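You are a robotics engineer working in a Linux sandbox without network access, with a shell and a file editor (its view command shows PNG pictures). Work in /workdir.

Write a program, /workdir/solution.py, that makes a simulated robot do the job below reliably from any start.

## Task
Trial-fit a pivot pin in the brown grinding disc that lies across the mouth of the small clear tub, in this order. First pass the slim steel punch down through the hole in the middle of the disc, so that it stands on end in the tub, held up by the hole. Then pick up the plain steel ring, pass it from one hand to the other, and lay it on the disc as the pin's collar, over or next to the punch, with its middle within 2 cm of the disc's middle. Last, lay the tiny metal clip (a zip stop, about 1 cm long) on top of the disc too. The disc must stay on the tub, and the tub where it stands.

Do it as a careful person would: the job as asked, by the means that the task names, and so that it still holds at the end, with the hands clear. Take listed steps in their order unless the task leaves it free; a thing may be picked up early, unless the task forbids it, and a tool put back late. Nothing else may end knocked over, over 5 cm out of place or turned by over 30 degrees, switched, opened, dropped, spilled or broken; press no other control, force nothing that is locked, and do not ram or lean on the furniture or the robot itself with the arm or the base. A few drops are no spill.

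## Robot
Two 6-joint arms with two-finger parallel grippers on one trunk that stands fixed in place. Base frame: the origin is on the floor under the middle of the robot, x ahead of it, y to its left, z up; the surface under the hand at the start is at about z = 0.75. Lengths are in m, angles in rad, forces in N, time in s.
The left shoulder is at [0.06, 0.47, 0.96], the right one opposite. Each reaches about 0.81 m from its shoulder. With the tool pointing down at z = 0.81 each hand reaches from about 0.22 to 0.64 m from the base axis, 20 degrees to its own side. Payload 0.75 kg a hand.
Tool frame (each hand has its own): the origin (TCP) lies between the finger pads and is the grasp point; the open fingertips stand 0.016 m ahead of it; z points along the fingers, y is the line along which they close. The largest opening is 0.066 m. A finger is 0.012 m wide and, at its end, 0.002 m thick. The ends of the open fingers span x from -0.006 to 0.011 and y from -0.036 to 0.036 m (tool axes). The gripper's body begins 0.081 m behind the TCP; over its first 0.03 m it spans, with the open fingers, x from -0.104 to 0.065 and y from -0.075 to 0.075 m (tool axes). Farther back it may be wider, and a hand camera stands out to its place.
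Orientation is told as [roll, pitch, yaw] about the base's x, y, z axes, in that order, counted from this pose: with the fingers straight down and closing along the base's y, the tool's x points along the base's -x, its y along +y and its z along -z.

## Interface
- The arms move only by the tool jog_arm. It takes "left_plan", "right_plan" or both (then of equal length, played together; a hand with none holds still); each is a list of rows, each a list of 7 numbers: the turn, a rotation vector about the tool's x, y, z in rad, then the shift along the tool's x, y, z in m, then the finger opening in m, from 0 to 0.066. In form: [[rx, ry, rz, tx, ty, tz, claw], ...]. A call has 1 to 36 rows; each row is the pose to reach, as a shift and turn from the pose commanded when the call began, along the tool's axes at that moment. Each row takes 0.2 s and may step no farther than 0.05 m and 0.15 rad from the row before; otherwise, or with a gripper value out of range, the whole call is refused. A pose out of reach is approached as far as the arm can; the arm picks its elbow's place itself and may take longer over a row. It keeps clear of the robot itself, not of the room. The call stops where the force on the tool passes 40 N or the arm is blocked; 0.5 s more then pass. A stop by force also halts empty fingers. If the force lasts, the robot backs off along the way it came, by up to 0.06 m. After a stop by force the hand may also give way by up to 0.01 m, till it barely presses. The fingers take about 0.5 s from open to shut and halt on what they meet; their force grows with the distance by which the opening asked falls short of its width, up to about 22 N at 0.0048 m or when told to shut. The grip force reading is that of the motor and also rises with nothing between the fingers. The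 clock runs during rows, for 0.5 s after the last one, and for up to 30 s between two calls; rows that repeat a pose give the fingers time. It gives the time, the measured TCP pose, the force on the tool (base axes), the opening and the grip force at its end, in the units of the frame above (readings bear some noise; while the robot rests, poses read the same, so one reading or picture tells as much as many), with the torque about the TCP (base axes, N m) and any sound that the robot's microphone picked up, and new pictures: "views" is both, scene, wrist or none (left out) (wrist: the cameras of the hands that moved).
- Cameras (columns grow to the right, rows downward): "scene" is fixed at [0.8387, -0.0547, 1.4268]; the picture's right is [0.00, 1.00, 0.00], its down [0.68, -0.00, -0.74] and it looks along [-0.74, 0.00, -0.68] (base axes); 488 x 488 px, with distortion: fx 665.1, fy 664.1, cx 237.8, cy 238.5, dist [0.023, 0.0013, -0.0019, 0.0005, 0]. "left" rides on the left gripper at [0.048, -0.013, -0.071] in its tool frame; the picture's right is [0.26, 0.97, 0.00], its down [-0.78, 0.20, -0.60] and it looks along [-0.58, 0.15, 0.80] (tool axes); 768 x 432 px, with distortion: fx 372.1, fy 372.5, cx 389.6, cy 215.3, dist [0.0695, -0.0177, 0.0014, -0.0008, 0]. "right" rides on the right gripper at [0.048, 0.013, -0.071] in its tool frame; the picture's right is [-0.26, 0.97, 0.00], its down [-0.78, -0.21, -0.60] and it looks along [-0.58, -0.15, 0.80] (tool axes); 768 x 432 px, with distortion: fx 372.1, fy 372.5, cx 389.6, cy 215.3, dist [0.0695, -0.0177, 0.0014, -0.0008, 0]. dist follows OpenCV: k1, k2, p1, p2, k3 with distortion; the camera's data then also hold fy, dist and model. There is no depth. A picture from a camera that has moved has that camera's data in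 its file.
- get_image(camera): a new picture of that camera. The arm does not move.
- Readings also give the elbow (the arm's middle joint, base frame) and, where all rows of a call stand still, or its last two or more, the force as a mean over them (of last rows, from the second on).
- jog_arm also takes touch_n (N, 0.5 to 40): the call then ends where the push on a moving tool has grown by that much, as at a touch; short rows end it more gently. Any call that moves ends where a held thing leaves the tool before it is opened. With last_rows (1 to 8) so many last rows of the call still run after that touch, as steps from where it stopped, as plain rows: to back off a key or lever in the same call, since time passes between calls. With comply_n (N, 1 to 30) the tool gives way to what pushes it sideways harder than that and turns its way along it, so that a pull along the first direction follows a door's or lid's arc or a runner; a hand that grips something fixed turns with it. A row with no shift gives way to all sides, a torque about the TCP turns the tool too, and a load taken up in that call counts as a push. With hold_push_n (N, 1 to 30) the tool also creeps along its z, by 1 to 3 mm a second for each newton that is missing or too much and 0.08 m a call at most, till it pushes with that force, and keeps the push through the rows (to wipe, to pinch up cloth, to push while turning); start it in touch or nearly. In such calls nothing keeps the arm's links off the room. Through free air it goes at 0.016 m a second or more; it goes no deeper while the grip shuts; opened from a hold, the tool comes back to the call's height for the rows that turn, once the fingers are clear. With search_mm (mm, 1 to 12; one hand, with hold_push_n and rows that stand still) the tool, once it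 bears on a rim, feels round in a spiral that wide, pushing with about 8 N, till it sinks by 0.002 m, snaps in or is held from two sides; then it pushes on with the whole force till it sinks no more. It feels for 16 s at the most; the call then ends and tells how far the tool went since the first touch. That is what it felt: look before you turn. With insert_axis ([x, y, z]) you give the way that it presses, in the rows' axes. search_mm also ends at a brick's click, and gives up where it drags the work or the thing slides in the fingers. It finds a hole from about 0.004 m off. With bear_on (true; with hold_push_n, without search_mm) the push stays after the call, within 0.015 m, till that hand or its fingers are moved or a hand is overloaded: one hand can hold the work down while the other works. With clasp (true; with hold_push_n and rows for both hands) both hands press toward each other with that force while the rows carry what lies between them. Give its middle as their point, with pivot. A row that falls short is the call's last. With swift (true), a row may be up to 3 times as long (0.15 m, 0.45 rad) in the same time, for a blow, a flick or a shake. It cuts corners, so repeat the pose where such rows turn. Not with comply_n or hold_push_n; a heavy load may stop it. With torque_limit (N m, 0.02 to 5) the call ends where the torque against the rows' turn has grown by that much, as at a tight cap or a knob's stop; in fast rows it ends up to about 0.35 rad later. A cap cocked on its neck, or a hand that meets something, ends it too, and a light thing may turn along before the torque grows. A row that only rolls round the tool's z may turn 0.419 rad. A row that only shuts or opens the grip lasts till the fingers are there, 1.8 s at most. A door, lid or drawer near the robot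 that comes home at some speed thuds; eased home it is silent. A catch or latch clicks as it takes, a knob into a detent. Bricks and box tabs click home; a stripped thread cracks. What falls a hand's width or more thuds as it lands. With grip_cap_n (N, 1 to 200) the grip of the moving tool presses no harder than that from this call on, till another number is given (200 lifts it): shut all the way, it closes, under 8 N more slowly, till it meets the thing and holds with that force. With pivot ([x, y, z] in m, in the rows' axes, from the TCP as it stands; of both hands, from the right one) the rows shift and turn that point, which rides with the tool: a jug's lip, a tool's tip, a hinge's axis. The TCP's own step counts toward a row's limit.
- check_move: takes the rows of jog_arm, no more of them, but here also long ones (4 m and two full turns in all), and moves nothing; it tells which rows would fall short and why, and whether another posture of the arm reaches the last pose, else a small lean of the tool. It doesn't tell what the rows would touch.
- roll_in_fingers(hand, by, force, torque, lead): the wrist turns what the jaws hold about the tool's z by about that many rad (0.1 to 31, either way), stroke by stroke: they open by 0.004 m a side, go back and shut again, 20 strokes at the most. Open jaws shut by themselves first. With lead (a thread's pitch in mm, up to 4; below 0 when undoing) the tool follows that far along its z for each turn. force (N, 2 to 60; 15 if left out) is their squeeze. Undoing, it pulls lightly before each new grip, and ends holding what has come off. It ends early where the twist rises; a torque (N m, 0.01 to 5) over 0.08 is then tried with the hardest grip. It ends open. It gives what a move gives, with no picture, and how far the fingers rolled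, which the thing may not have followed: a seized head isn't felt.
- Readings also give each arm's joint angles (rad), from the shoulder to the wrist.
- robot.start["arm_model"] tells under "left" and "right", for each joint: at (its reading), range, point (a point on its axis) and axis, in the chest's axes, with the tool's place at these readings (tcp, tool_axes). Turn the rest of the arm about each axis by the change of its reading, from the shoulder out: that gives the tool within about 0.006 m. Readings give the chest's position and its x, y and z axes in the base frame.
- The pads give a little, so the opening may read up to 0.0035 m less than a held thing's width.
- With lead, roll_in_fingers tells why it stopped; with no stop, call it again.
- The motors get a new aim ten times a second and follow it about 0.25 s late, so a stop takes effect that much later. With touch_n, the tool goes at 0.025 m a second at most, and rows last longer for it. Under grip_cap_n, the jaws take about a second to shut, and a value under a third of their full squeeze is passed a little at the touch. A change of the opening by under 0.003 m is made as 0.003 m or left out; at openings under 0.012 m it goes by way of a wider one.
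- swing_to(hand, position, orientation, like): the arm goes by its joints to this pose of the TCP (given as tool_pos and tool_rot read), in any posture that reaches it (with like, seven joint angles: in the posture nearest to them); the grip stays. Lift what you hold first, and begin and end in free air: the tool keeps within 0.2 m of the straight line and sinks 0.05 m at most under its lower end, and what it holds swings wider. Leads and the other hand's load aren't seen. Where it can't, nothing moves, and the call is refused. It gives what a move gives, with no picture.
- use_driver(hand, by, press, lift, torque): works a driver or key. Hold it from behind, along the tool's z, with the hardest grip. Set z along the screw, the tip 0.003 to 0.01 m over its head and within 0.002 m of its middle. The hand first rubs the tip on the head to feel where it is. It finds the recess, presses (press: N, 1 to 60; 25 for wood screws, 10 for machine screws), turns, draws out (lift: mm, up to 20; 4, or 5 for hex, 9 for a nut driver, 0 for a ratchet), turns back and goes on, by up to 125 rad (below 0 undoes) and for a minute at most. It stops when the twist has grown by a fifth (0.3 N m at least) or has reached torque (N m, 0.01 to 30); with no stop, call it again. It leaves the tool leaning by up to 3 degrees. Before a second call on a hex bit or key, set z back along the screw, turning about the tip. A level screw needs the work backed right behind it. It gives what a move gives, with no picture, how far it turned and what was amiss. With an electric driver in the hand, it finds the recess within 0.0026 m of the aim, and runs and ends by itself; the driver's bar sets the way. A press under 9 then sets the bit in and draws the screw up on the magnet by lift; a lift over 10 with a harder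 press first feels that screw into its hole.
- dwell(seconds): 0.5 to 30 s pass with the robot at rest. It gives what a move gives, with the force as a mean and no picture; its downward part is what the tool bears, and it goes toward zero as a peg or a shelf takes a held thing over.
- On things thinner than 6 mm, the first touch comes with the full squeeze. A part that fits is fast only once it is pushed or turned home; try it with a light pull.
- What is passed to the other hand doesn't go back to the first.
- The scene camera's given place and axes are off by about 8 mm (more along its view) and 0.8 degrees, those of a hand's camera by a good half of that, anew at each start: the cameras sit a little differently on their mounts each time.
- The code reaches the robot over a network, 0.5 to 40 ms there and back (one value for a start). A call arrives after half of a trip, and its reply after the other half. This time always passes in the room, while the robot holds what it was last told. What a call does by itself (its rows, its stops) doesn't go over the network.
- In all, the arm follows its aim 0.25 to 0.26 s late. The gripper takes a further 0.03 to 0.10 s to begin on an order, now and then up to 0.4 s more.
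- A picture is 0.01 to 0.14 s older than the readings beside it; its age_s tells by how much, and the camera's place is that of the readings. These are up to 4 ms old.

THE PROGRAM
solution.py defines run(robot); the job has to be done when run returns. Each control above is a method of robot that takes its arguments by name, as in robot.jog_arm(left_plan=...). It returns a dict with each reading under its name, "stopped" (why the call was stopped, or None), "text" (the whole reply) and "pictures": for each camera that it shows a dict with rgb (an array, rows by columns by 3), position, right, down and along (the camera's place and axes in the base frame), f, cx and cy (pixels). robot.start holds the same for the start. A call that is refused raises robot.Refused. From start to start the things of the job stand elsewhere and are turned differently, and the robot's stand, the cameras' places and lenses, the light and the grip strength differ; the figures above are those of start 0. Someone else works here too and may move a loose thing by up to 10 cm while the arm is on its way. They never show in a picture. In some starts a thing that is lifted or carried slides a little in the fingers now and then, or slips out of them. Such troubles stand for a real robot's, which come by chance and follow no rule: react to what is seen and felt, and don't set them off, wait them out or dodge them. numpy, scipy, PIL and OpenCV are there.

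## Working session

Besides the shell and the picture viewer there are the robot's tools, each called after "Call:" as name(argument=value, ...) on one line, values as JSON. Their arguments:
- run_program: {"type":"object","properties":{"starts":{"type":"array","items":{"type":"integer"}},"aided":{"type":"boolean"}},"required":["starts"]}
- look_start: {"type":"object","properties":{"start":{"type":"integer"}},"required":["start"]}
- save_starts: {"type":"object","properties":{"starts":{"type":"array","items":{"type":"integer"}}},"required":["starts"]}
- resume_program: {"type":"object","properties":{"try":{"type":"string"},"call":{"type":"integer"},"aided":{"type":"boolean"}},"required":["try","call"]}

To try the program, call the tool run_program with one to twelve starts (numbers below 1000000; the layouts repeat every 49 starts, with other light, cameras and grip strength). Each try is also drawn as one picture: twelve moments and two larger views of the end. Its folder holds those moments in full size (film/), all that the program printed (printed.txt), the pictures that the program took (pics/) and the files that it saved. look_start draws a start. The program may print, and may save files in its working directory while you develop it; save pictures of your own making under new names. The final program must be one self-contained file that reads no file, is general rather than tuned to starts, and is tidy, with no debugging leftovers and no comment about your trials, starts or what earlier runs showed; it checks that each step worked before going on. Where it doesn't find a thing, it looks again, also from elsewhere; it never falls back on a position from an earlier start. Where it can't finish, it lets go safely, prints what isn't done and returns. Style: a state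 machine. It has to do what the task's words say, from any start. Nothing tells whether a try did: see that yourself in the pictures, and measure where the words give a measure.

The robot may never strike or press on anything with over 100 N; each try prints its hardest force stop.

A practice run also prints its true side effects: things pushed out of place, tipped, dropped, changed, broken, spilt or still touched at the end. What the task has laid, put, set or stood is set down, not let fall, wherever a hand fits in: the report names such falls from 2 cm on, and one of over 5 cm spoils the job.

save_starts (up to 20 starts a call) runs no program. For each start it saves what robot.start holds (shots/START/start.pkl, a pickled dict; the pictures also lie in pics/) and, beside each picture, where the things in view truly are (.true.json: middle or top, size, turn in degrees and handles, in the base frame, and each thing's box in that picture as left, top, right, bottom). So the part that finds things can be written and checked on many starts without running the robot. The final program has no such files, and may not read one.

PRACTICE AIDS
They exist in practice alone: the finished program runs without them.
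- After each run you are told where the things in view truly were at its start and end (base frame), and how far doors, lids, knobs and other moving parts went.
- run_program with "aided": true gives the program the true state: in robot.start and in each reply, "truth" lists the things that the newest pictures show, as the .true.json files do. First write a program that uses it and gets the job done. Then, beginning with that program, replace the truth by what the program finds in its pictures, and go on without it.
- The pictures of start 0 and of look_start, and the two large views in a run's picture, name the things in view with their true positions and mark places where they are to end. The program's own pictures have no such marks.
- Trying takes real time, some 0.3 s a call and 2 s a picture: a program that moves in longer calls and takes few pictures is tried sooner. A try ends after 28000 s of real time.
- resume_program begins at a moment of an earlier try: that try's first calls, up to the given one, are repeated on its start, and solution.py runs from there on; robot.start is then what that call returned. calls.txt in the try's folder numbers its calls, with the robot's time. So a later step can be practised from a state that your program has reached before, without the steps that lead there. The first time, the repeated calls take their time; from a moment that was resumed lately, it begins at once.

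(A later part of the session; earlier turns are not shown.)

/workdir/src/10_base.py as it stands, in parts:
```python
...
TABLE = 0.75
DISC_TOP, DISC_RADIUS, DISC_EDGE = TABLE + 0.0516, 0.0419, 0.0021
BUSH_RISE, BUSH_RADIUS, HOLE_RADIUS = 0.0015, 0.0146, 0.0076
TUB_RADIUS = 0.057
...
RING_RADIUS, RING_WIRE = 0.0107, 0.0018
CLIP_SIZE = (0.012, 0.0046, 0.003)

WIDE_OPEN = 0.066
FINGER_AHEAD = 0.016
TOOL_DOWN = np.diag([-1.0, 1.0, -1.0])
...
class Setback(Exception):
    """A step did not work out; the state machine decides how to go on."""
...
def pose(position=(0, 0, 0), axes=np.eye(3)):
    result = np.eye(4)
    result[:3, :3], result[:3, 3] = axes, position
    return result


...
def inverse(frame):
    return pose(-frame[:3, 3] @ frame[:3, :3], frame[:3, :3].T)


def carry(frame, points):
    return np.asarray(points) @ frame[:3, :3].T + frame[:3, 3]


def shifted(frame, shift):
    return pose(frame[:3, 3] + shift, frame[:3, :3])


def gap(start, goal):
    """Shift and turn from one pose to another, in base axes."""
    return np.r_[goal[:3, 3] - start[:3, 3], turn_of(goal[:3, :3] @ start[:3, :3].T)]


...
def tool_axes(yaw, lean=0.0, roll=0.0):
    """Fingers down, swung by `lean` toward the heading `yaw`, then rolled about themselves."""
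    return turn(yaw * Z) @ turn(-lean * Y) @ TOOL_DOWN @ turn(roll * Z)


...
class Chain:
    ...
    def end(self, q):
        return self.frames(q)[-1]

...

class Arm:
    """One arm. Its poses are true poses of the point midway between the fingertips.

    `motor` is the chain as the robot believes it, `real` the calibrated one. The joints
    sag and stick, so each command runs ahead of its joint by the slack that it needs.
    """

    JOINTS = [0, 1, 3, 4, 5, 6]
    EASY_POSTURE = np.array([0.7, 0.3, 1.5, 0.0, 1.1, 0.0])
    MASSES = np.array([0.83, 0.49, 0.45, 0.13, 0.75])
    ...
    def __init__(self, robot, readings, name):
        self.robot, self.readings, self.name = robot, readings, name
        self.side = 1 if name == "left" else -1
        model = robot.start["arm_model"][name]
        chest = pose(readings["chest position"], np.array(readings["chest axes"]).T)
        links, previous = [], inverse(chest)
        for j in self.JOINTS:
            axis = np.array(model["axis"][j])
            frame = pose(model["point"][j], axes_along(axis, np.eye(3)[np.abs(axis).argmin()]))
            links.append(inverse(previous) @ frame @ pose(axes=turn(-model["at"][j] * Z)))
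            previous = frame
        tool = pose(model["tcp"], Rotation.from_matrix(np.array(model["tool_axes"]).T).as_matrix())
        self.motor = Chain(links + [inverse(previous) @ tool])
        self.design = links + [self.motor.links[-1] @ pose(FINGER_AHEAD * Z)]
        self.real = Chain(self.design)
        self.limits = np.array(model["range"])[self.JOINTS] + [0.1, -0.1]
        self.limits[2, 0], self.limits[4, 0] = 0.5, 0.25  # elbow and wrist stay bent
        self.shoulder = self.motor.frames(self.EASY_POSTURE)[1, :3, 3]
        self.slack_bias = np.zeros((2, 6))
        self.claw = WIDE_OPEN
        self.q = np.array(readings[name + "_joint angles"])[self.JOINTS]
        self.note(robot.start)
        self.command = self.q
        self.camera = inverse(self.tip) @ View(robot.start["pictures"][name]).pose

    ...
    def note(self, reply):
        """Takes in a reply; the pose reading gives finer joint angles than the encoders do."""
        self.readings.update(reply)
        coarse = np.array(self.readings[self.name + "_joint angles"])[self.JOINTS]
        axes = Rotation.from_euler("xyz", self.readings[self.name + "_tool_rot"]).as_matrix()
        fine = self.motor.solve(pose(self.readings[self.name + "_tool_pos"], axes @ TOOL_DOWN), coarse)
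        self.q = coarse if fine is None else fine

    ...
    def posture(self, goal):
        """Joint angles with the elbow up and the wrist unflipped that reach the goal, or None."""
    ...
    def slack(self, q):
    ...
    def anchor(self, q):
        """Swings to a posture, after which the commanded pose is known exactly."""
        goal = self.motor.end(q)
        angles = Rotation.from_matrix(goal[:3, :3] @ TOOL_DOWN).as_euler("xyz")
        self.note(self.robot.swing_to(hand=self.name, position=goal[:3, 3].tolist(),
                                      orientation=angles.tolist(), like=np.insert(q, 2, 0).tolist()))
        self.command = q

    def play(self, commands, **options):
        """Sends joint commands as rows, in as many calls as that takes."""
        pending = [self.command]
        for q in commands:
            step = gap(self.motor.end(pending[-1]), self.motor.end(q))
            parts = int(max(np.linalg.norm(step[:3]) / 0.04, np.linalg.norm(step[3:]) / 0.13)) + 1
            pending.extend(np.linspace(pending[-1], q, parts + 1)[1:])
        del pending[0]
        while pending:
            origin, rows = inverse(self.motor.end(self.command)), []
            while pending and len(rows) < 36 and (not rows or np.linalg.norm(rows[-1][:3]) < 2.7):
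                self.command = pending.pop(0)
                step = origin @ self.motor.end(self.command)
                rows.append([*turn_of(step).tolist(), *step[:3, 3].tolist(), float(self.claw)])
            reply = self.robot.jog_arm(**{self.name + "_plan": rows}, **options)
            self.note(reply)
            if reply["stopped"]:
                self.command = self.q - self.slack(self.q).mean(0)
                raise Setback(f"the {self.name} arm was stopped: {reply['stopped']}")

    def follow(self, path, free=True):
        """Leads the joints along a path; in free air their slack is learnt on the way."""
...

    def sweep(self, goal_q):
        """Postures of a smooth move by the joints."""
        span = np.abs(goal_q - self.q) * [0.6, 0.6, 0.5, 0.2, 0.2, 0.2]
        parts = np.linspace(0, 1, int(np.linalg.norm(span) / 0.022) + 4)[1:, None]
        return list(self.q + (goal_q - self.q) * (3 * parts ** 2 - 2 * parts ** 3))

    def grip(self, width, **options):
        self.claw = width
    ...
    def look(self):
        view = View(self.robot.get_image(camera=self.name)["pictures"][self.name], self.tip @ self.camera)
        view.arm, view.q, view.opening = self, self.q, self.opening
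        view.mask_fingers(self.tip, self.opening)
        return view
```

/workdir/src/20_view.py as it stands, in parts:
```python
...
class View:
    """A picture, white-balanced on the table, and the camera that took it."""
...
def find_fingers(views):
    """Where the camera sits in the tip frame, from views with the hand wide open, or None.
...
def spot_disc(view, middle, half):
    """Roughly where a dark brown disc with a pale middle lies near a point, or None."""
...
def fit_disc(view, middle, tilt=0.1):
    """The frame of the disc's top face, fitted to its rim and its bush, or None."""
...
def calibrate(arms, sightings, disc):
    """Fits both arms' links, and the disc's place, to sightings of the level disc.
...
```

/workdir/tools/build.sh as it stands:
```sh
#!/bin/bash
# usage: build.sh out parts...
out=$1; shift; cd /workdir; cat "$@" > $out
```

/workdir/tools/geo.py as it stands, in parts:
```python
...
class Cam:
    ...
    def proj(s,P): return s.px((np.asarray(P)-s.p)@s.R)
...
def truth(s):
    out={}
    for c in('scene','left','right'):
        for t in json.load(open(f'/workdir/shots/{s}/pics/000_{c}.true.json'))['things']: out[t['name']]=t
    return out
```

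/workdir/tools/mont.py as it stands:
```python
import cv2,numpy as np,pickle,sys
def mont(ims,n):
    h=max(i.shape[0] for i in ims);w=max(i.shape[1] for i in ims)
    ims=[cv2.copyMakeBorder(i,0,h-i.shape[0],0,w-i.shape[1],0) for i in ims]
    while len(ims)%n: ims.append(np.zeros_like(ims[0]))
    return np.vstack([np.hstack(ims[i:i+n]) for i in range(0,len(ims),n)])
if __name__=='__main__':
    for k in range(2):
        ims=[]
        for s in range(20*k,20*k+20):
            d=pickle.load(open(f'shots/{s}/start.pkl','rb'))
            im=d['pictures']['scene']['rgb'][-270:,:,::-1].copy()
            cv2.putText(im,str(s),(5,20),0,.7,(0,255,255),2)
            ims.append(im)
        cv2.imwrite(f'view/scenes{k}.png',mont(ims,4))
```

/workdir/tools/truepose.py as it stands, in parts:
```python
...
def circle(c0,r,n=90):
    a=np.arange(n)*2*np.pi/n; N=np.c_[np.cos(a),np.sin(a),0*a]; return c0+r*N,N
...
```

View /workdir/start0/pics/000_scene.png

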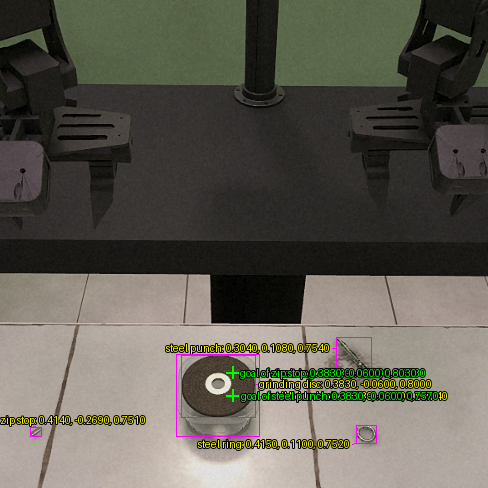

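```bash
cd /workdir; df -h . | tail -1; ls runs/003_start0/pics | head -8; head -5 runs/003_start0/calls.txt; cat > tools/reach.py <<'EOF'
import sys,pickle; sys.path.insert(0,'/workdir/tools')
from geo import truth
import numpy as np
for s in range(40):
    t=truth(s); d=pickle.load(open(f'shots/{s}/start.pkl','rb')); c=np.array(d['chest position']); A=np.array(d['chest axes']).T
    L=c+A@[.06,.47,0]; R=c+A@[.06,-.47,0]
    g=lambda n:np.array(t[n]['centre']) if n in t else np.full(3,np.nan)
    D,P,G,C=g('grinding disc'),g('steel punch'),g('steel ring'),g('zip stop')
    n=lambda a,b:np.linalg.norm((a-b)[:2])
    out=np.degrees(np.arctan2(*(P-L)[[1,0]])); tipdir=(t['steel punch']['yaw']+180-out+180)%360-180 if 'steel punch' in t else np.nan
    print(f'{s:2d} disc L{n(D,L):.2f} R{n(D,R):.2f} | punch L{n(P,L):.2f} tip{tipdir:5.0f} tub{n(P,D):.2f} ring{n(P,G):.2f}| ring L{n(G,L):.2f} tub{n(G,D):.2f} | clip R{n(C,R):.2f} tub{n(C,D):.2f} rel',np.round((C-D)[:2],2), 'chest',np.round(c,3) if s<3 else '')
EOF
python3 tools/reach.py
```

```text
/dev/vda        252G  1.9G   80G   3% /
000_left.json
000_left.png
000_right.json
000_right.png
000_scene.json
000_scene.png
001_left.json
001_left.png
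1 1.2 s jog_arm
2 2.3 s jog_arm
3 3.5 s jog_arm
4 4.8 s jog_arm
5 6.0 s jog_arm
 0 disc L0.62 R0.52 | punch L0.44 tip  -94 tub0.19 ring0.11| ring L0.51 tub0.17 | clip R0.41 tub0.21 rel [ 0.03 -0.21] chest [0.   0.   0.96]
 1 disc L0.66 R0.47 | punch L0.55 tip  103 tub0.14 ring0.11| ring L0.55 tub0.24 | clip R0.47 tub0.16 rel [ 0.1  -0.13] chest [-0.   -0.    0.96]
 2 disc L0.69 R0.60 | punch L0.47 tip  -62 tub0.25 ring0.17| ring L0.58 tub0.32 | clip R0.51 tub0.16 rel [ 0.01 -0.16] chest [-0.   -0.    0.96]
 3 disc L0.62 R0.52 | punch L0.49 tip  149 tub0.20 ring0.10| ring L0.52 tub0.28 | clip R0.49 tub0.27 rel [ 0.14 -0.23] chest 
 4 disc L0.70 R0.53 | punch L0.46 tip   12 tub0.26 ring0.10| ring L0.55 tub0.22 | clip R0.41 tub0.13 rel [-0.06 -0.11] chest 
 5 disc L0.63 R0.62 | punch L0.42 tip   55 tub0.25 ring0.12| ring L0.54 tub0.16 | clip R0.62 tub0.12 rel [ 0.08 -0.09] chest 
 6 disc L0.58 R0.59 | punch L0.41 tip  127 tub0.19 ring0.16| ring L0.46 tub0.31 | clip R0.53 tub0.20 rel [ 0.09 -0.18] chest 
 7 disc L0.71 R0.63 | punch L0.46 tip  -10 tub0.29 ring0.13| ring L0.57 tub0.29 | clip R0.46 tub0.20 rel [-0.07 -0.18] chest 
 8 disc L0.64 R0.54 | punch L0.52 tip   33 tub0.23 ring0.09| ring L0.59 tub0.28 | clip R0.46 tub0.31 rel [ 0.09 -0.3 ] chest 
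 9 disc L0.70 R0.61 | punch L0.51 tip -170 tub0.23 ring0.13| ring L0.56 tub0.30 | clip R0.65 tub0.26 rel [ 0.16 -0.2 ] chest 
10 disc L0.62 R0.60 | punch L0.54 tip -121 tub0.14 ring0.14| ring L0.55 tub0.27 | clip R0.43 tub0.18 rel [-0.1  -0.15] chest 
11 disc L0.66 R0.56 | punch L0.51 tip  168 tub0.15 ring0.16| ring L0.59 tub0.17 | clip R0.54 tub0.28 rel [ 0.12 -0.25] chest 
12 disc L0.66 R0.52 | punch L0.47 tip  124 tub0.26 ring0.11| ring L0.57 tub0.17 | clip R0.36 tub0.17 rel [-0.06 -0.16] chest 
13 disc L0.64 R0.55 | punch L0.57 tip  153 tub0.24 ring0.08| ring L0.65 tub0.25 | clip R0.42 tub0.16 rel [-0.04 -0.15] chest 
14 disc L0.65 R0.56 | punch L0.47 tip  108 tub0.23 ring0.18| ring L0.62 tub0.26 | clip R0.46 tub0.20 rel [ 0.04 -0.2 ] chest 
15 disc L0.62 R0.52 | punch L0.51 tip -142 tub0.22 ring0.11| ring L0.62 tub0.23 | clip R0.57 tub0.23 rel [ 0.19 -0.14] chest 
16 disc L0.62 R0.52 | punch L0.42 tip  -95 tub0.30 ring0.13| ring L0.54 tub0.23 | clip R0.42 tub0.31 rel [ 0.09 -0.3 ] chest 
17 disc L0.67 R0.58 | punch L0.47 tip -175 tub0.20 ring0.17| ring L0.53 tub0.24 | clip R0.47 tub0.26 rel [ 0.03 -0.26] chest 
18 disc L0.66 R0.57 | punch L0.49 tip   21 tub0.27 ring0.12| ring L0.59 tub0.17 | clip R0.63 tub0.17 rel [ 0.14 -0.09] chest 
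19 disc L0.62 R0.52 | punch L0.40 tip   35 tub0.28 ring0.17| ring L0.55 tub0.32 | clip R0.32 tub0.20 rel [-0.1  -0.18] chest 
20 disc L0.66 R0.52 | punch L0.41 tip   95 tub0.26 ring0.13| ring L0.52 tub0.23 | clip R0.51 tub0.15 rel [ 0.09 -0.12] chest 
21 disc L0.67 R0.58 | punch L0.50 tip  -63 tub0.16 ring0.14| ring L0.58 tub0.18 | clip R0.58 tub0.14 rel [ 0.1  -0.11] chest 
22 disc L0.64 R0.54 | punch L0.41 tip  -81 tub0.29 ring0.12| ring L0.52 tub0.27 | clip R0.43 tub0.13 rel [-0.04 -0.12] chest 
23 disc L0.69 R0.61 | punch L0.56 tip   67 tub0.15 ring0.15| ring L0.57 tub0.28 | clip R0.67 tub0.21 rel [ 0.17 -0.14] chest 
24 disc L0.66 R0.56 | punch L0.45 tip  -60 tub0.28 ring0.05| ring L0.49 tub0.27 | clip Rnan tubnan rel [nan nan] chest 
25 disc L0.62 R0.52 | punch L0.43 tip -106 tub0.24 ring0.14| ring L0.54 tub0.28 | clip R0.34 tub0.27 rel [-0.   -0.27] chest 
26 disc L0.57 R0.60 | punch L0.54 tip  -55 tub0.17 ring0.11| ring L0.51 tub0.27 | clip R0.57 tub0.24 rel [ 0.14 -0.19] chest 
27 disc L0.64 R0.55 | punch L0.46 tip  -21 tub0.25 ring0.12| ring L0.56 tub0.14 | clip R0.45 tub0.10 rel [-0.06 -0.07] chest 
28 disc L0.67 R0.49 | punch L0.49 tip  -23 tub0.25 ring0.15| ring L0.63 tub0.19 | clip R0.32 tub0.17 rel [-0.1  -0.14] chest 
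29 disc L0.61 R0.60 | punch L0.43 tip   23 tub0.20 ring0.14| ring L0.47 tub0.28 | clip Rnan tubnan rel [nan nan] chest 
30 disc L0.72 R0.55 | punch L0.62 tip  -39 tub0.15 ring0.06| ring L0.65 tub0.18 | clip R0.53 tub0.07 rel [ 0.02 -0.07] chest 
31 disc L0.61 R0.60 | punch L0.41 tip   84 tub0.21 ring0.11| ring L0.50 tub0.18 | clip R0.66 tub0.19 rel [ 0.17 -0.09] chest 
32 disc L0.68 R0.59 | punch L0.54 tip  -69 tub0.25 ring0.10| ring L0.63 tub0.22 | clip R0.61 tub0.26 rel [ 0.16 -0.2 ] chest 
33 disc L0.67 R0.66 | punch L0.59 tip   25 tub0.14 ring0.12| ring L0.56 tub0.26 | clip R0.46 tub0.22 rel [-0.1  -0.19] chest 
34 disc L0.68 R0.59 | punch L0.54 tip -173 tub0.26 ring0.05| ring L0.57 tub0.22 | clip R0.57 tub0.15 rel [ 0.08 -0.13] chest 
35 disc L0.69 R0.55 | punch L0.50 tip  -28 tub0.26 ring0.07| ring L0.56 tub0.28 | clip R0.49 tub0.25 rel [ 0.07 -0.24] chest 
36 disc L0.66 R0.57 | punch L0.51 tip   55 tub0.25 ring0.08| ring L0.56 tub0.30 | clip R0.61 tub0.15 rel [ 0.12 -0.09] chest 
37 disc L0.62 R0.56 | punch L0.46 tip  163 tub0.17 ring0.13| ring L0.50 tub0.24 | clip R0.55 tub0.25 rel [ 0.15 -0.2 ] chest 
38 disc L0.66 R0.57 | punch L0.48 tip  -93 tub0.20 ring0.13| ring L0.60 tub0.16 | clip R0.49 tub0.08 rel [-0.03 -0.08] chest 
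39 disc L0.63 R0.61 | punch L0.43 tip   48 tub0.30 ring0.09| ring L0.52 tub0.26 | clip R0.62 tub0.13 rel [ 0.09 -0.08] chest 
```

```bash
cd /workdir; cat > tools/plat.py <<'EOF'
import sys,pickle; sys.path.insert(0,'/workdir/tools')
from geo import *
from mont import mont
ims=[]
for s in (0,1,2,3,5,8):
    d=pickle.load(open(f'shots/{s}/start.pkl','rb')); c=Cam(d['pictures']['scene']); im=np.clip((c.rgb[...,::-1]/255.)**.6*255,0,255).astype(np.uint8).copy()
    print(s,c.p.round(2))
    for (x,z),col in (((.19,.833),(0,0,255)),((.19,.783),(0,255,0))):
        for y in np.arange(-.6,.61,.05):
            u=c.proj([x,y,z]); cv2.circle(im,tuple(np.int32(u)),1,col,-1)
    ims.append(im)
cv2.imwrite('view/m.png',mont(ims,3))
EOF
python3 tools/plat.py
```

```text
0 [ 0.84 -0.05  1.43]
1 [ 0.9  -0.29  1.34]
2 [1.03 0.28 1.35]
3 [ 0.69 -0.9   2.19]
5 [ 0.85 -0.23  1.45]
8 [0.73 0.53 1.33]
```

View /workdir/view/m.png

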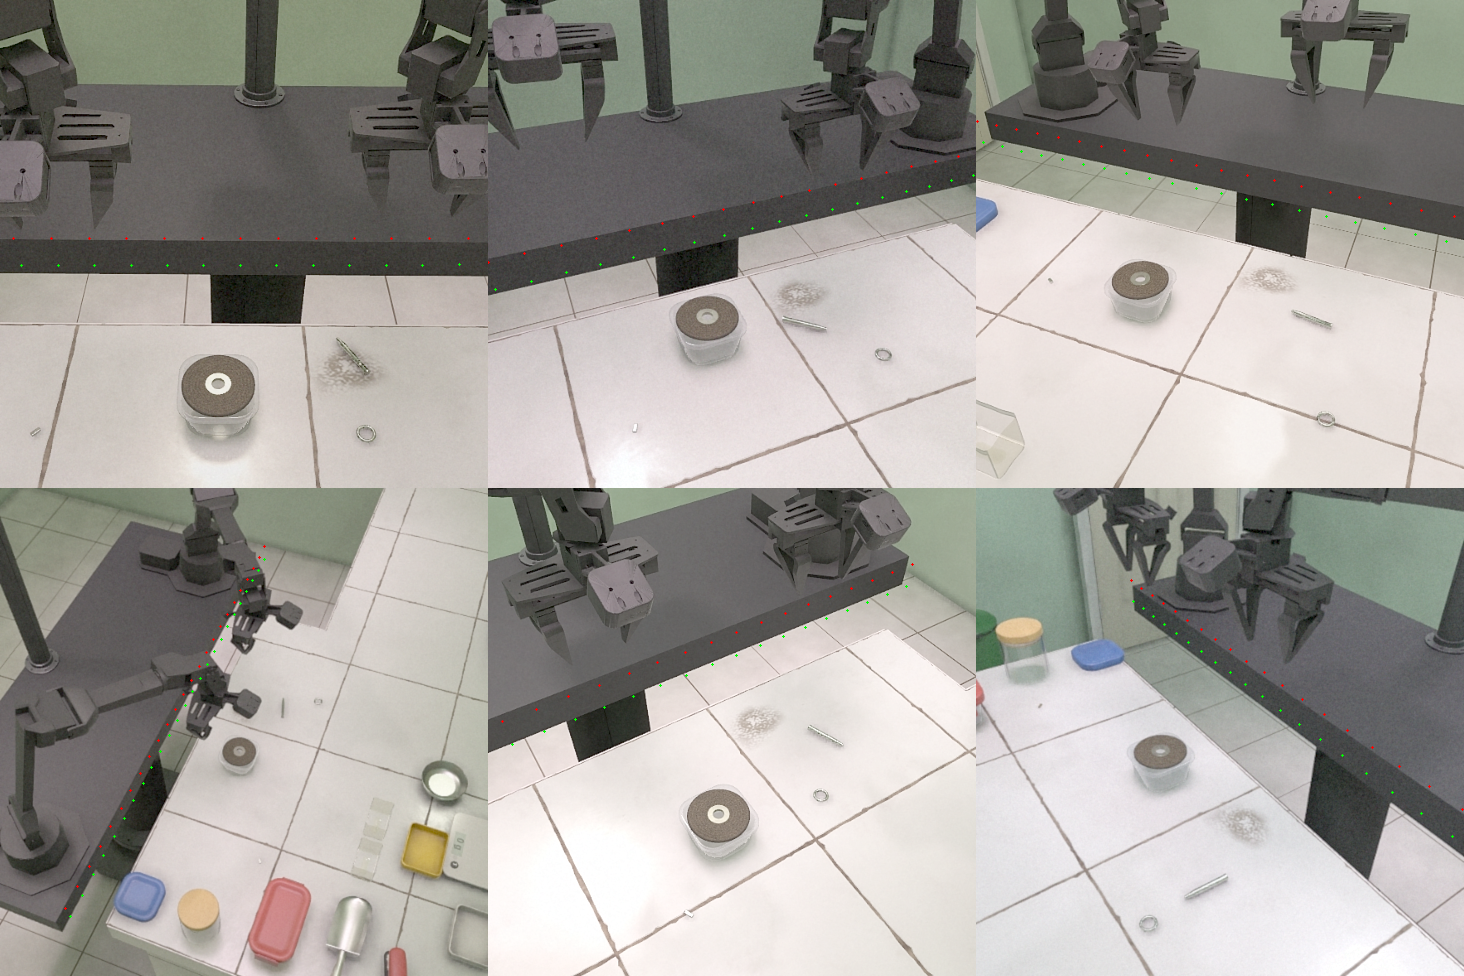

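```bash
cd /workdir
cat > src/30_room.py <<'EOF'


# --------------------------------------------------------------------------
# Keeping clear

def box_points(low, high, step):
    spans = [np.linspace(a, b, int(np.ceil((b - a) / step)) + 1) for a, b in zip(low, high)]
    points = np.stack(np.meshgrid(*spans), -1).reshape(-1, 3)
    return points[((points == low) | (points == high)).any(1)]


HAND_BODY = np.vstack([box_points([-0.045, -0.075, -0.130], [0.065, 0.075, -0.097], 0.02),
                       box_points([-0.104, -0.040, -0.150], [-0.045, 0.040, -0.097], 0.02),
                       box_points([0.030, -0.030, -0.097], [0.065, 0.030, -0.078], 0.02),
                       box_points([-0.040, -0.040, -0.260], [0.040, 0.040, -0.130], 0.04)])


def finger_points(opening):
    """Points along the edges of both fingers, in the tip frame."""
    back = np.linspace(0, 0.09, 16)[:, None, None]
    ends = np.array([[0.005, 0.0, 0], [0.005, 0.002, 0], [-0.005, 0.0, 0], [-0.005, 0.002, 0]])
    slopes = np.array([[0.2, 0.1, -1], [0.2, 0.435, -1], [-0.36, 0.1, -1], [-0.36, 0.435, -1]])
    one = (ends + back * slopes).reshape(-1, 3) + opening / 2 * Y
    return np.vstack([one, one * [1, -1, 1]])


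class Room:
    """What a hand must not run into: the table, the robot's own platform, the tub, the other hand."""

    def __init__(self, arms):
        self.arms = arms
        self.disc = None
        self.tub_top = DISC_TOP + BUSH_RISE

    def distance(self, points):
        """From each point to the nearest fixed thing other than the table."""
        platform = np.hypot(*np.maximum(points[:, [0, 2]] - PLATFORM_EDGE, 0).T)
        if self.disc is None:
            return platform
        aside = np.linalg.norm(points[:, :2] - self.disc[:2], axis=1)
        tub = np.hypot(np.maximum(aside - TUB_RADIUS, 0), np.maximum(points[:, 2] - DISC_TOP, 0))
        middle = np.hypot(np.maximum(aside - BUSH_RADIUS, 0), np.maximum(points[:, 2] - self.tub_top, 0))
        return np.minimum(platform, np.minimum(tub, middle))

    def leeway(self, arm, tip, load=None):
        """How far a hand in transit, with what it holds, is from everything."""
        points = np.vstack([HAND_BODY, finger_points(arm.claw)] + ([] if load is None else [load]))
        points = carry(tip, points)
        other = self.arms[1 - self.arms.index(arm)]
        between = np.linalg.norm(points[::3, None] - other.hull()[::3], axis=-1).min() - 0.02
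        clutter = points[points[:, 1] < CLUTTER_SIDE + self.disc[1], 2] - CLUTTER_TOP
        return min(self.distance(points).min(), points[:, 2].min() - TABLE, between, clutter.min(initial=1))

    def route(self, arm, goal_q, margin):
        """Postures that lead to the goal with the given leeway, if need be over raised ones."""
        ends = [arm.real.end(q) for q in (arm.q, goal_q)]
        least = min([margin] + [self.leeway(arm, end, arm.load) - 0.004 for end in ends])
        for rise in (0, 0.04, 0.09, 0.15):
            stops = [arm.posture(shifted(end, rise * Z)) for end in ends] if rise else []
            stops = [q for q in stops if q is not None]
            for vias in (stops, stops[:1] + [arm.parked] + stops[1:]):
                knots = [arm.q] + vias + [goal_q]
                path = [q for a, b in zip(knots, knots[1:]) for q in sweep(a, b)]
                if all(self.leeway(arm, arm.real.end(q), arm.load) > least for q in path):
                    return path
        raise Setback(f"no clear way for the {arm.name} arm")

    def travel(self, arm, goal, margin=0.03):
        q = arm.posture(goal)
        if q is None:
            raise Setback(f"the {arm.name} arm cannot reach that far")
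        arm.follow(self.route(arm, q, margin))

    def park(self, arm):
        arm.follow(self.route(arm, arm.parked, 0.03))
EOF
python3 - <<'EOF'
import re
p='/workdir/src/10_base.py'; s=open(p).read()
s=s.replace('''CLIP_SIZE = (0.012, 0.0046, 0.003)
''','''CLIP_SIZE = (0.012, 0.0046, 0.003)
PLATFORM_EDGE = np.array([0.195, 0.835])  # x and z of the front edge of the robot's own stand
CLUTTER_SIDE, CLUTTER_TOP = -0.27, TABLE + 0.11
''')
s=s.replace('''    def sweep(self, goal_q):
        """Postures of a smooth move by the joints."""
        span = np.abs(goal_q - self.q) * [0.6, 0.6, 0.5, 0.2, 0.2, 0.2]
        parts = np.linspace(0, 1, int(np.linalg.norm(span) / 0.022) + 4)[1:, None]
        return list(self.q + (goal_q - self.q) * (3 * parts ** 2 - 2 * parts ** 3))

''','''    def hull(self):
        """Points on the hand and along the forearm."""
        frames = self.real.frames(self.q)
        forearm = np.linspace(frames[2, :3, 3], frames[4, :3, 3], 18)
        return np.vstack([carry(frames[6], np.vstack([HAND_BODY, finger_points(self.claw)])), forearm])

''')
s=s.replace('''class Arm:
''','''def sweep(start, goal):
    """Postures of a smooth move by the joints."""
    span = np.abs(goal - start) * [0.6, 0.6, 0.5, 0.2, 0.2, 0.2]
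    parts = np.linspace(0, 1, int(np.linalg.norm(span) / 0.022) + 4)[1:, None]
    return list(start + (goal - start) * (3 * parts ** 2 - 2 * parts ** 3))


class Arm:
''')
s=s.replace('''        self.claw = WIDE_OPEN
        self.q =''','''        self.claw, self.load = WIDE_OPEN, None
        self.parked = self.posture(pose([0.32, 0.40 * self.side, 1.03], tool_axes(-0.25 * self.side)))
        self.q =''')
s=s.replace('''        view = View(self.robot.get_image(camera=self.name)["pictures"][self.name], self.tip @ self.camera)
''','''        reply = self.robot.get_image(camera=self.name)
        self.note(reply)
        view = View(reply["pictures"][self.name], self.tip @ self.camera)
''')
open(p,'w').write(s)
EOF
cat > src/dev.py <<'EOF'


import pickle as _pickle, traceback as _tb, time as _time
np.set_printoptions(suppress=True, linewidth=200, precision=2)
class Recorder:
    def __init__(s, robot):
        s._r = robot; s.start = robot.start; s.Refused = robot.Refused; s.log = []; s.truth = {}; s.marks = []
        s._truth(robot.start)
    def _truth(s, r):
        s.last_truth = {t['name']: t for t in (r.get('truth') or [])}
        s.truth.update(s.last_truth)
    def __getattr__(s, name):
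        def call(**kw):
            try: r = getattr(s._r, name)(**kw)
            except s.Refused as e:
                s.log.append((name, kw, str(e))); raise
            s.log.append((name, kw, r)); s._truth(r)
            return r
        return call
    def save(s): _pickle.dump(dict(start=s.start, log=s.log, marks=s.marks), open('log.pkl', 'wb'))
_look = Arm.look
def _marked_look(self, *a, **k):
    v = _look(self, *a, **k)
    if isinstance(self.robot, Recorder):
        self.robot.marks.append(dict(call=len(self.robot.log) - 1, arm=self.name, pose=v.pose, tip=self.tip, q=v.q, opening=v.opening,
                                     truth=dict(self.robot.last_truth), tag=getattr(self, 'tag', '')))
    return v
Arm.look = _marked_look
def mm(v): return np.round(np.asarray(v) * 1e3, 1)
def twist_text(t): return f'{mm(t[:3])} {np.round(np.degrees(t[3:]), 1)}'
EOF
cat > exp/c1.py <<'EOF'


def disc_viewpoints(room, arm, count):
    """Hand poses that show the disc from postures as unlike each other as can be."""
    chance = np.random.default_rng(0)
    outward, poses, postures = arm.outward(room.disc), [], []
    for _ in range(1500):
        yaw, lean, roll, away = chance.uniform([-1.3, -0.3, -2.9, 0.16], [1.3, 1.35, 2.9, 0.22])
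        tip = pose(axes=tool_axes(outward + yaw, lean, roll))
        camera = tip @ arm.camera
        tip[:3, 3] = room.disc - carry(camera, away * Z)
        if camera[2, 2] < -0.6 and room.leeway(arm, tip) > 0.05:
            q = arm.posture(tip)
            if q is not None:
                poses.append(tip)
                postures.append(q * [3, 3, 2, 1, 1.5, 0.6])
                if len(poses) == 120: break
    postures = np.array(postures)
    chosen = [np.linalg.norm(postures - postures.mean(0), axis=1).argmin()]
    while len(chosen) < count:
        chosen.append(np.linalg.norm(postures[:, None] - postures[chosen], axis=-1).min(1).argmax())
    return [poses[i] for i in chosen]


def setup(robot, count=8, verbose=True):
    readings = dict(robot.start)
    arms = [Arm(robot, readings, n) for n in ('left', 'right')]
    room = Room(arms)
    firsts = {}
    for arm in arms:
        v = View(robot.start['pictures'][arm.name]); v.arm, v.opening = arm, arm.opening
        arm.anchor(arm.parked)
        firsts[arm] = [v, arm.look()]
        arm.camera = find_fingers(firsts[arm])
    scene = View(robot.get_image(camera='scene')['pictures']['scene'])
    room.disc = guess = spot_disc(scene, np.array([0.45, 0, 0]), 0.3)
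    sightings = []
    for arm in arms:
        arm.tag = 'cal'
        for tip in disc_viewpoints(room, arm, count):
            room.travel(arm, tip)
            view = arm.look()
            middle = spot_disc(view, room.disc, 0.08)
            frame, share = (None, 0) if middle is None else fit_disc(view, middle)
            if frame is not None:
                sightings.append((arm, view.q, inverse(view.pose) @ frame))
                before = room.disc
                room.disc = calibrate(arms, sightings, guess)
            if verbose: print(arm.name, 'q', arm.q, 'miss', twist_text(gap(arm.tip, tip)), 'share %.2f' % share, '' if frame is None else (mm(frame[:3, 3] - before), np.degrees(frame[:2, 2])))
        room.park(arm)
    res = np.array([np.r_[(f[:3, 3] - room.disc) * 1e3, np.degrees(f[:2, 2])] for a, q, s in sightings for f in [a.real.end(q) @ a.camera @ s]])
    print('cal rms', np.sqrt((res ** 2).mean(0)), 'disc', mm(room.disc), 'true', robot.truth.get('grinding disc', {}).get('centre'), 't', readings['time'])
    return arms, room, sightings
EOF
cat > exp/r1.py <<'EOF'


def run(robot):
    robot = Recorder(robot)
    try:
        arms, room, sightings = setup(robot)
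    except Exception:
        _tb.print_exc()
    finally:
        robot.save()
EOF
tools/build.sh solution.py src/10_base.py src/20_view.py src/30_room.py src/dev.py exp/c1.py exp/r1.py
cat > tools/t_plan.py <<'EOF'
import pickle,time
exec(open('solution.py').read())
class R: pass
d=pickle.load(open('shots/0/start.pkl','rb')); r=R(); r.start=d; rd=dict(d)
arms=[Arm(r,rd,n) for n in('left','right')]; room=Room(arms); room.disc=np.array([.383,-.06,DISC_TOP])
for a in arms: a.q=a.parked; print(a.parked,a.limits.T)
for a in arms:
    t=time.time(); P=disc_viewpoints(room,a,8); print(time.time()-t)
    for p in P:
        q=a.posture(p); t=time.time(); path=room.route(a,q,.03); print(q,p[:3,3],len(path),round(time.time()-t,2)); a.q=q
    a.q=a.parked
EOF
python3 tools/t_plan.py
```

```text
[ 0.26 -0.3   1.93  0.    1.51  0.01] [[-2.95 -1.72  0.5  -2.95  0.25 -2.95]
 [ 2.95  1.12  3.01  2.95  2.1   2.95]]
[ 0.26 -0.29  1.93  0.    1.51  0.01] [[-2.95 -1.72  0.5  -2.95  0.25 -2.95]
 [ 2.95  1.12  3.01  2.95  2.1   2.95]]
0.5531139373779297
[ 1.05  0.72  1.09 -0.05  1.25 -0.15] [ 0.34 -0.    0.86] 42 0.03
[ 0.95  0.41  2.06  2.6   0.59 -0.38] [ 0.33 -0.02  0.9 ] 37 0.03
[0.98 0.59 1.53 0.43 0.26 2.37] [ 0.39 -0.06  0.87] 37 0.03
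[ 1.25  1.01  0.63 -0.62  1.25 -2.89] [ 0.38 -0.1   0.88] 105 0.11
[ 1.15  0.99  0.55 -0.22  1.26  2.7 ] [ 0.37 -0.11  0.89] 54 0.04
[ 0.95  0.51  1.64 -0.18  0.31 -1.84] [0.41 0.   0.86] 53 0.04
[0.64 0.92 1.13 1.31 1.28 0.86] [ 0.4  -0.03  0.88] 82 0.07
[ 0.79  1.    0.63  0.34  1.31 -2.5 ] [ 0.45 -0.03  0.85] 100 0.08
0.3785390853881836
[ 0.99  0.54  1.4  -0.02  1.22  0.54] [ 0.33 -0.07  0.86] 36 0.03
[ 0.95  0.17  2.3   2.77  0.32 -0.82] [ 0.31 -0.07  0.89] 40 0.03
[ 0.81  0.96  0.55  0.    1.63 -2.7 ] [ 0.46 -0.05  0.89] 58 0.04
[ 0.78  0.22  2.02 -0.08  0.35 -1.66] [ 0.4  -0.14  0.87] 44 0.03
[0.68 0.92 0.72 0.39 1.48 2.92] [ 0.46 -0.04  0.88] 58 0.05
[0.59 0.39 1.85 1.13 0.56 2.24] [ 0.43 -0.1   0.88] 35 0.03
[ 1.33  0.66  1.36 -0.96  1.13 -2.62] [0.35 0.01 0.89] 85 0.07
[ 0.68  0.6   1.26  0.18  1.16 -2.35] [ 0.45 -0.11  0.88] 23 0.02
```

```bash
cd /workdir; sed -i 's/            if q is not None:\r\?$/            if q is not None and abs(q[3]) < 1.5:/' exp/c1.py; grep -n "abs(q\[3\])" exp/c1.py; tools/build.sh solution.py src/10_base.py src/20_view.py src/30_room.py src/dev.py exp/c1.py exp/r1.py
```

```text
14:            if q is not None and abs(q[3]) < 1.5:
```

Call:
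run_program(starts=[0], aided=true)

```text
start 0: the program ran to its end; ended at 45 s after 16 calls; force stops 1, the hardest at 40 N; side effects: none; picture: runs/007_start0/film.png
truly, at the start (base frame, m): steel punch middle [0.304, 0.108, 0.754], turned 30.0 degrees; small lidded tub middle [0.383, -0.06, 0.774], turned -90.0 degrees; steel ring middle [0.415, 0.11, 0.752], turned -171.0 degrees; grinding disc middle [0.383, -0.06, 0.8], turned -90.0 degrees; zip stop middle [0.414, -0.269, 0.751], turned 134.0 degrees; lid middle [0.453, -0.48, 0.847], turned -90.0 degrees; left lid clip middle [0.613, -0.338, 0.798], turned to -0.0 degrees (shut 0.0, open 100.0); parts jar middle [0.453, -0.48, 0.797], turned -90.0 degrees; lid middle [0.303, -0.47, 0.758], turned -90.0 degrees; lid middle [0.613, -0.425, 0.809], turned -90.0 degrees; clip-lid box middle [0.613, -0.425, 0.78], turned -90.0 degrees
truly, at the end (base frame, m): steel punch middle [0.304, 0.108, 0.754], turned 30.0 degrees; small lidded tub middle [0.383, -0.06, 0.774], turned -90.0 degrees; steel ring middle [0.415, 0.11, 0.752], turned -171.0 degrees; grinding disc middle [0.383, -0.06, 0.8], turned -90.0 degrees; zip stop middle [0.414, -0.269, 0.751], turned 134.0 degrees; lid middle [0.453, -0.48, 0.847], turned -90.0 degrees; lid middle [0.303, -0.47, 0.758], turned -90.0 degrees; parts jar middle [0.453, -0.48, 0.797], turned -90.0 degrees; open gusset bag middle [0.74, -0.11, 0.778]; left lid clip middle [0.613, -0.338, 0.798], turned to -0.0 degrees (shut 0.0, open 100.0); open gusset bag middle [0.74, -0.22, 0.778]; lid middle [0.613, -0.425, 0.809], turned -90.0 degrees; right lid clip middle [0.613, -0.512, 0.798], turned to -0.0 degrees (shut 0.0, open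 100.0); clip-lid box middle [0.613, -0.425, 0.78], turned -90.0 degrees
truly, parts that move: left lid clip turns from 0 (shut) to 100 (open) degrees: -0 at the start, -0 to -0 on the way, -0 at the end; right lid clip turns from 0 (shut) to 100 (open) degrees: -0 at the start, -0 to -0 on the way, -0 at the end
left q [ 1.13  0.79  1.01 -0.24  1.23  0.03] miss [-3.1 -6.5 -1.5] [-2.   0.2  1. ] share 1.00 (array([-16.3,   8.7,   1.2]), array([0.27, 2.11]))
left q [ 0.83  0.6   1.47  0.53  0.4  -2.79] miss [-3.9  0.8 -1.6] [ 0.2 -0.5 -0.4] share 0.99 (array([-5.8,  4.5, -2.4]), array([-0.32,  0.18]))
left q [0.75 0.72 1.36 1.23 0.68 1.78] miss [-0.7  0.3  1. ] [-0.1  0.   0.1] share 1.00 (array([-0. ,  0.2, -0.2]), array([-0.19, -0.07]))
left q [0.88 0.99 0.6  0.36 1.13 2.82] miss [ 1.   0.2 -0.1] [0.1 0.1 0.1] share 1.00 (array([-0.1,  0.3, -0.3]), array([-0.2 ,  0.18]))
Traceback (most recent call last):
  File "solution.py", line 705, in run
    arms, room, sightings = setup(robot)
                            ~~~~~^^^^^^^
  File "solution.py", line 687, in setup
    room.travel(arm, tip)
    ~~~~~~~~~~~^^^^^^^^^^
  File "solution.py", line 613, in travel
    arm.follow(self.route(arm, q, margin))
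    ~~~~~~~~~~^^^^^^^^^^^^^^^^^^^^^^^^^^^^
  File "solution.py", line 268, in follow
    self.play(commands[1:] + commands[-1:])
    ~~~~~~~~~^^^^^^^^^^^^^^^^^^^^^^^^^^^^^^
  File "solution.py", line 252, in play
    raise Setback(f"the {self.name} arm was stopped: {reply['stopped']}")
<run_path>.Setback: the left arm was stopped: stopped in row 4 (left hand): the force on the tool passed its limit at 40 N (the readings are from after the stop); the commanded pose is now the measured one
```

```bash
cd /workdir; cat > tools/calls.py <<'EOF'
import sys,pickle,numpy as np
np.set_printoptions(suppress=True,linewidth=220,precision=3)
d=pickle.load(open(sys.argv[1]+'/log.pkl','rb')); a=int(sys.argv[2]) if len(sys.argv)>2 else 0; b=int(sys.argv[3]) if len(sys.argv)>3 else 9999
for i,(n,kw,r) in enumerate(d['log']):
    if not a<=i<=b: continue
    if isinstance(r,str): print(i+1,n,'REFUSED',r); continue
    h='left' if 'left_plan' in kw or kw.get('hand')=='left' or kw.get('camera')=='left' else 'right'
    if n=='get_image': print(i+1,n,kw['camera']); continue
    print(i+1,n,h,len(kw.get(h+'_plan',[])),'t',r.get('time'),r.get(h+'_tool_pos'),'F',r.get(h+'_wrist_force'),'q',np.array(r[h+'_joint angles'])[[0,1,3,4,5,6]] if h+'_joint angles' in r else '','op',r.get(h+'_opening'),r.get('stopped') or '',r.get('sound') or '')
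EOF
python3 tools/calls.py runs/007_start0
```

```text
1 swing_to left 0 t 1.6 [0.322, 0.3987, 1.0396] F [12.4, -4.3, 6.1] q [ 0.265 -0.265  1.922  0.002  1.515  0.016] op 0.0659  
2 get_image left
3 swing_to right 0 t 3.1 [0.3221, -0.3983, 1.0396] F [12.5, 4.3, 5.7] q [ 0.267 -0.269  1.925  0.002  1.511  0.017] op 0.0659  
4 get_image right
5 get_image scene
6 jog_arm left 36 t 11.9 [0.3766, 0.0278, 0.9035] F [-11.7, 20.1, -0.8] q [ 1.023  0.654  1.129 -0.209  1.265  0.031] op 0.0659  
7 jog_arm left 11 t 14.6 [0.3423, -0.0288, 0.8689] F [-8.8, 22.0, 1.3] q [ 1.134  0.789  1.007 -0.239  1.23   0.031] op 0.0659  
8 get_image left
9 jog_arm left 36 t 22.5 [0.4418, -0.0101, 0.8858] F [12.6, -14.1, -6.2] q [ 0.834  0.597  1.468  0.531  0.4   -2.786] op 0.0659  
10 get_image left
11 jog_arm left 36 t 30.4 [0.4348, -0.021, 0.8777] F [-14.3, 13.6, 1.7] q [ 0.789  0.658  1.41   0.885  0.548 -0.421] op 0.0659  
12 jog_arm left 34 t 37.7 [0.4343, -0.0392, 0.8902] F [-11.2, 8.4, 3.6] q [0.749 0.719 1.356 1.23  0.681 1.784] op 0.0659  
13 get_image left
14 jog_arm left 28 t 44.0 [0.434, -0.0826, 0.894] F [-23.5, 28.5, -2.3] q [0.881 0.998 0.593 0.358 1.138 2.824] op 0.0659  
15 get_image left
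16 jog_arm left 30 t 45.3 [0.433, -0.0823, 0.8924] F [-13.6, 15.2, -2.7] q [0.883 0.993 0.607 0.354 1.131 2.824] op 0.0659 stopped in row 4 (left hand): the force on the tool passed its limit at 40 N (the readings are from after the stop); the commanded pose is now the measured one 
```

View /workdir/runs/007_start0/film.png

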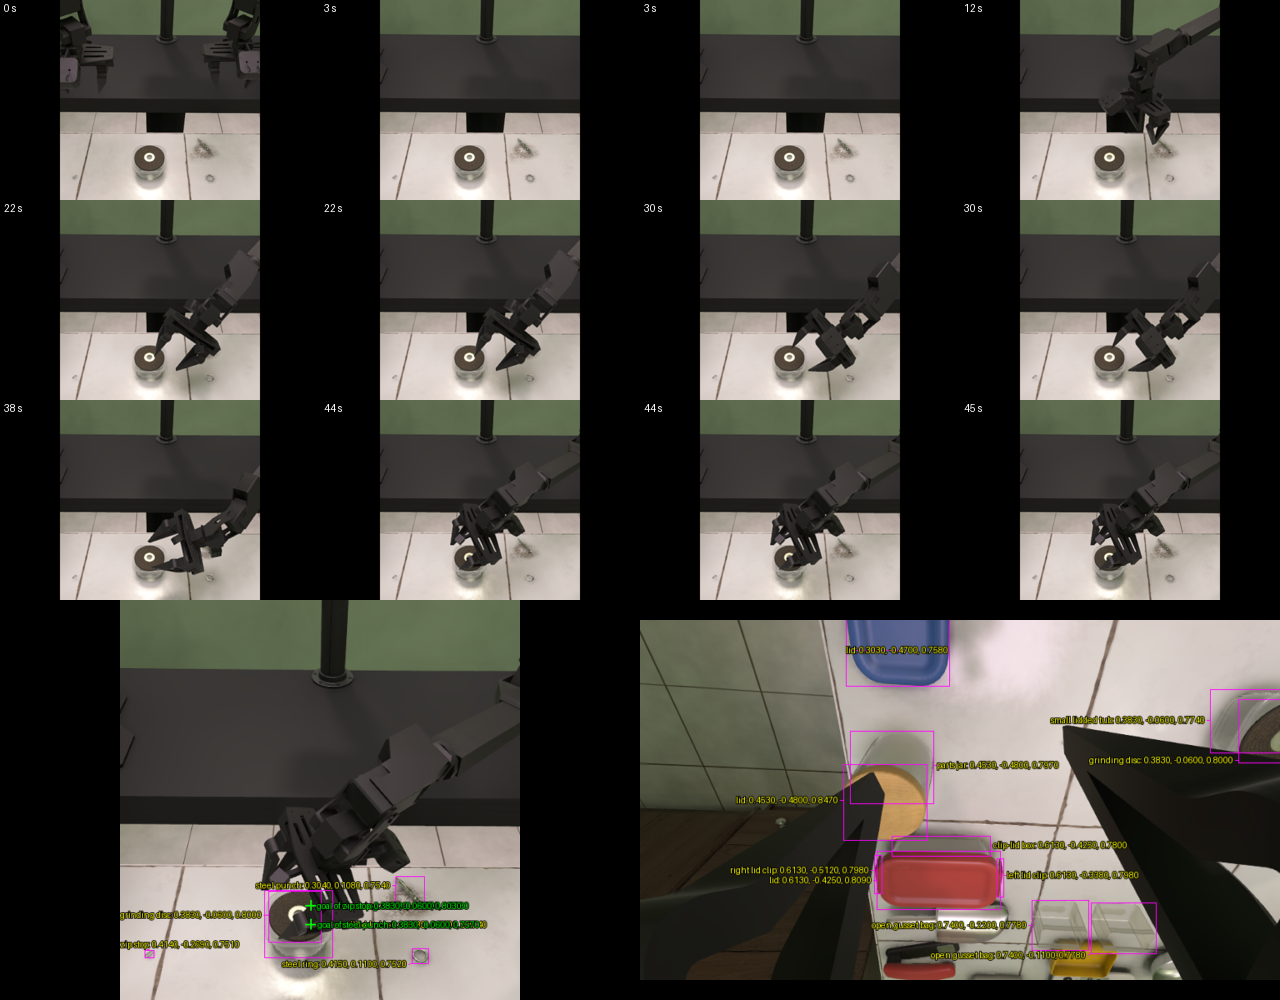

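```bash
cd /workdir
python3 - <<'EOF'
p='/workdir/src/10_base.py'; s=open(p).read()
s=s.replace("self.limits[2, 0], self.limits[4, 0] = 0.5, 0.25  # elbow and wrist stay bent","self.limits[2, 0], self.limits[4, 0] = 0.9, 0.25  # stretched out, friction reads as a large force")
s=s.replace("> 0.61:","> 0.585:")
s=s.replace("self.command = self.q - self.slack(self.q).mean(0)","self.command = self.q")
open(p,'w').write(s)
EOF
tools/build.sh solution.py src/10_base.py src/20_view.py src/30_room.py src/dev.py exp/c1.py exp/r1.py
```

```text
(no output)
```

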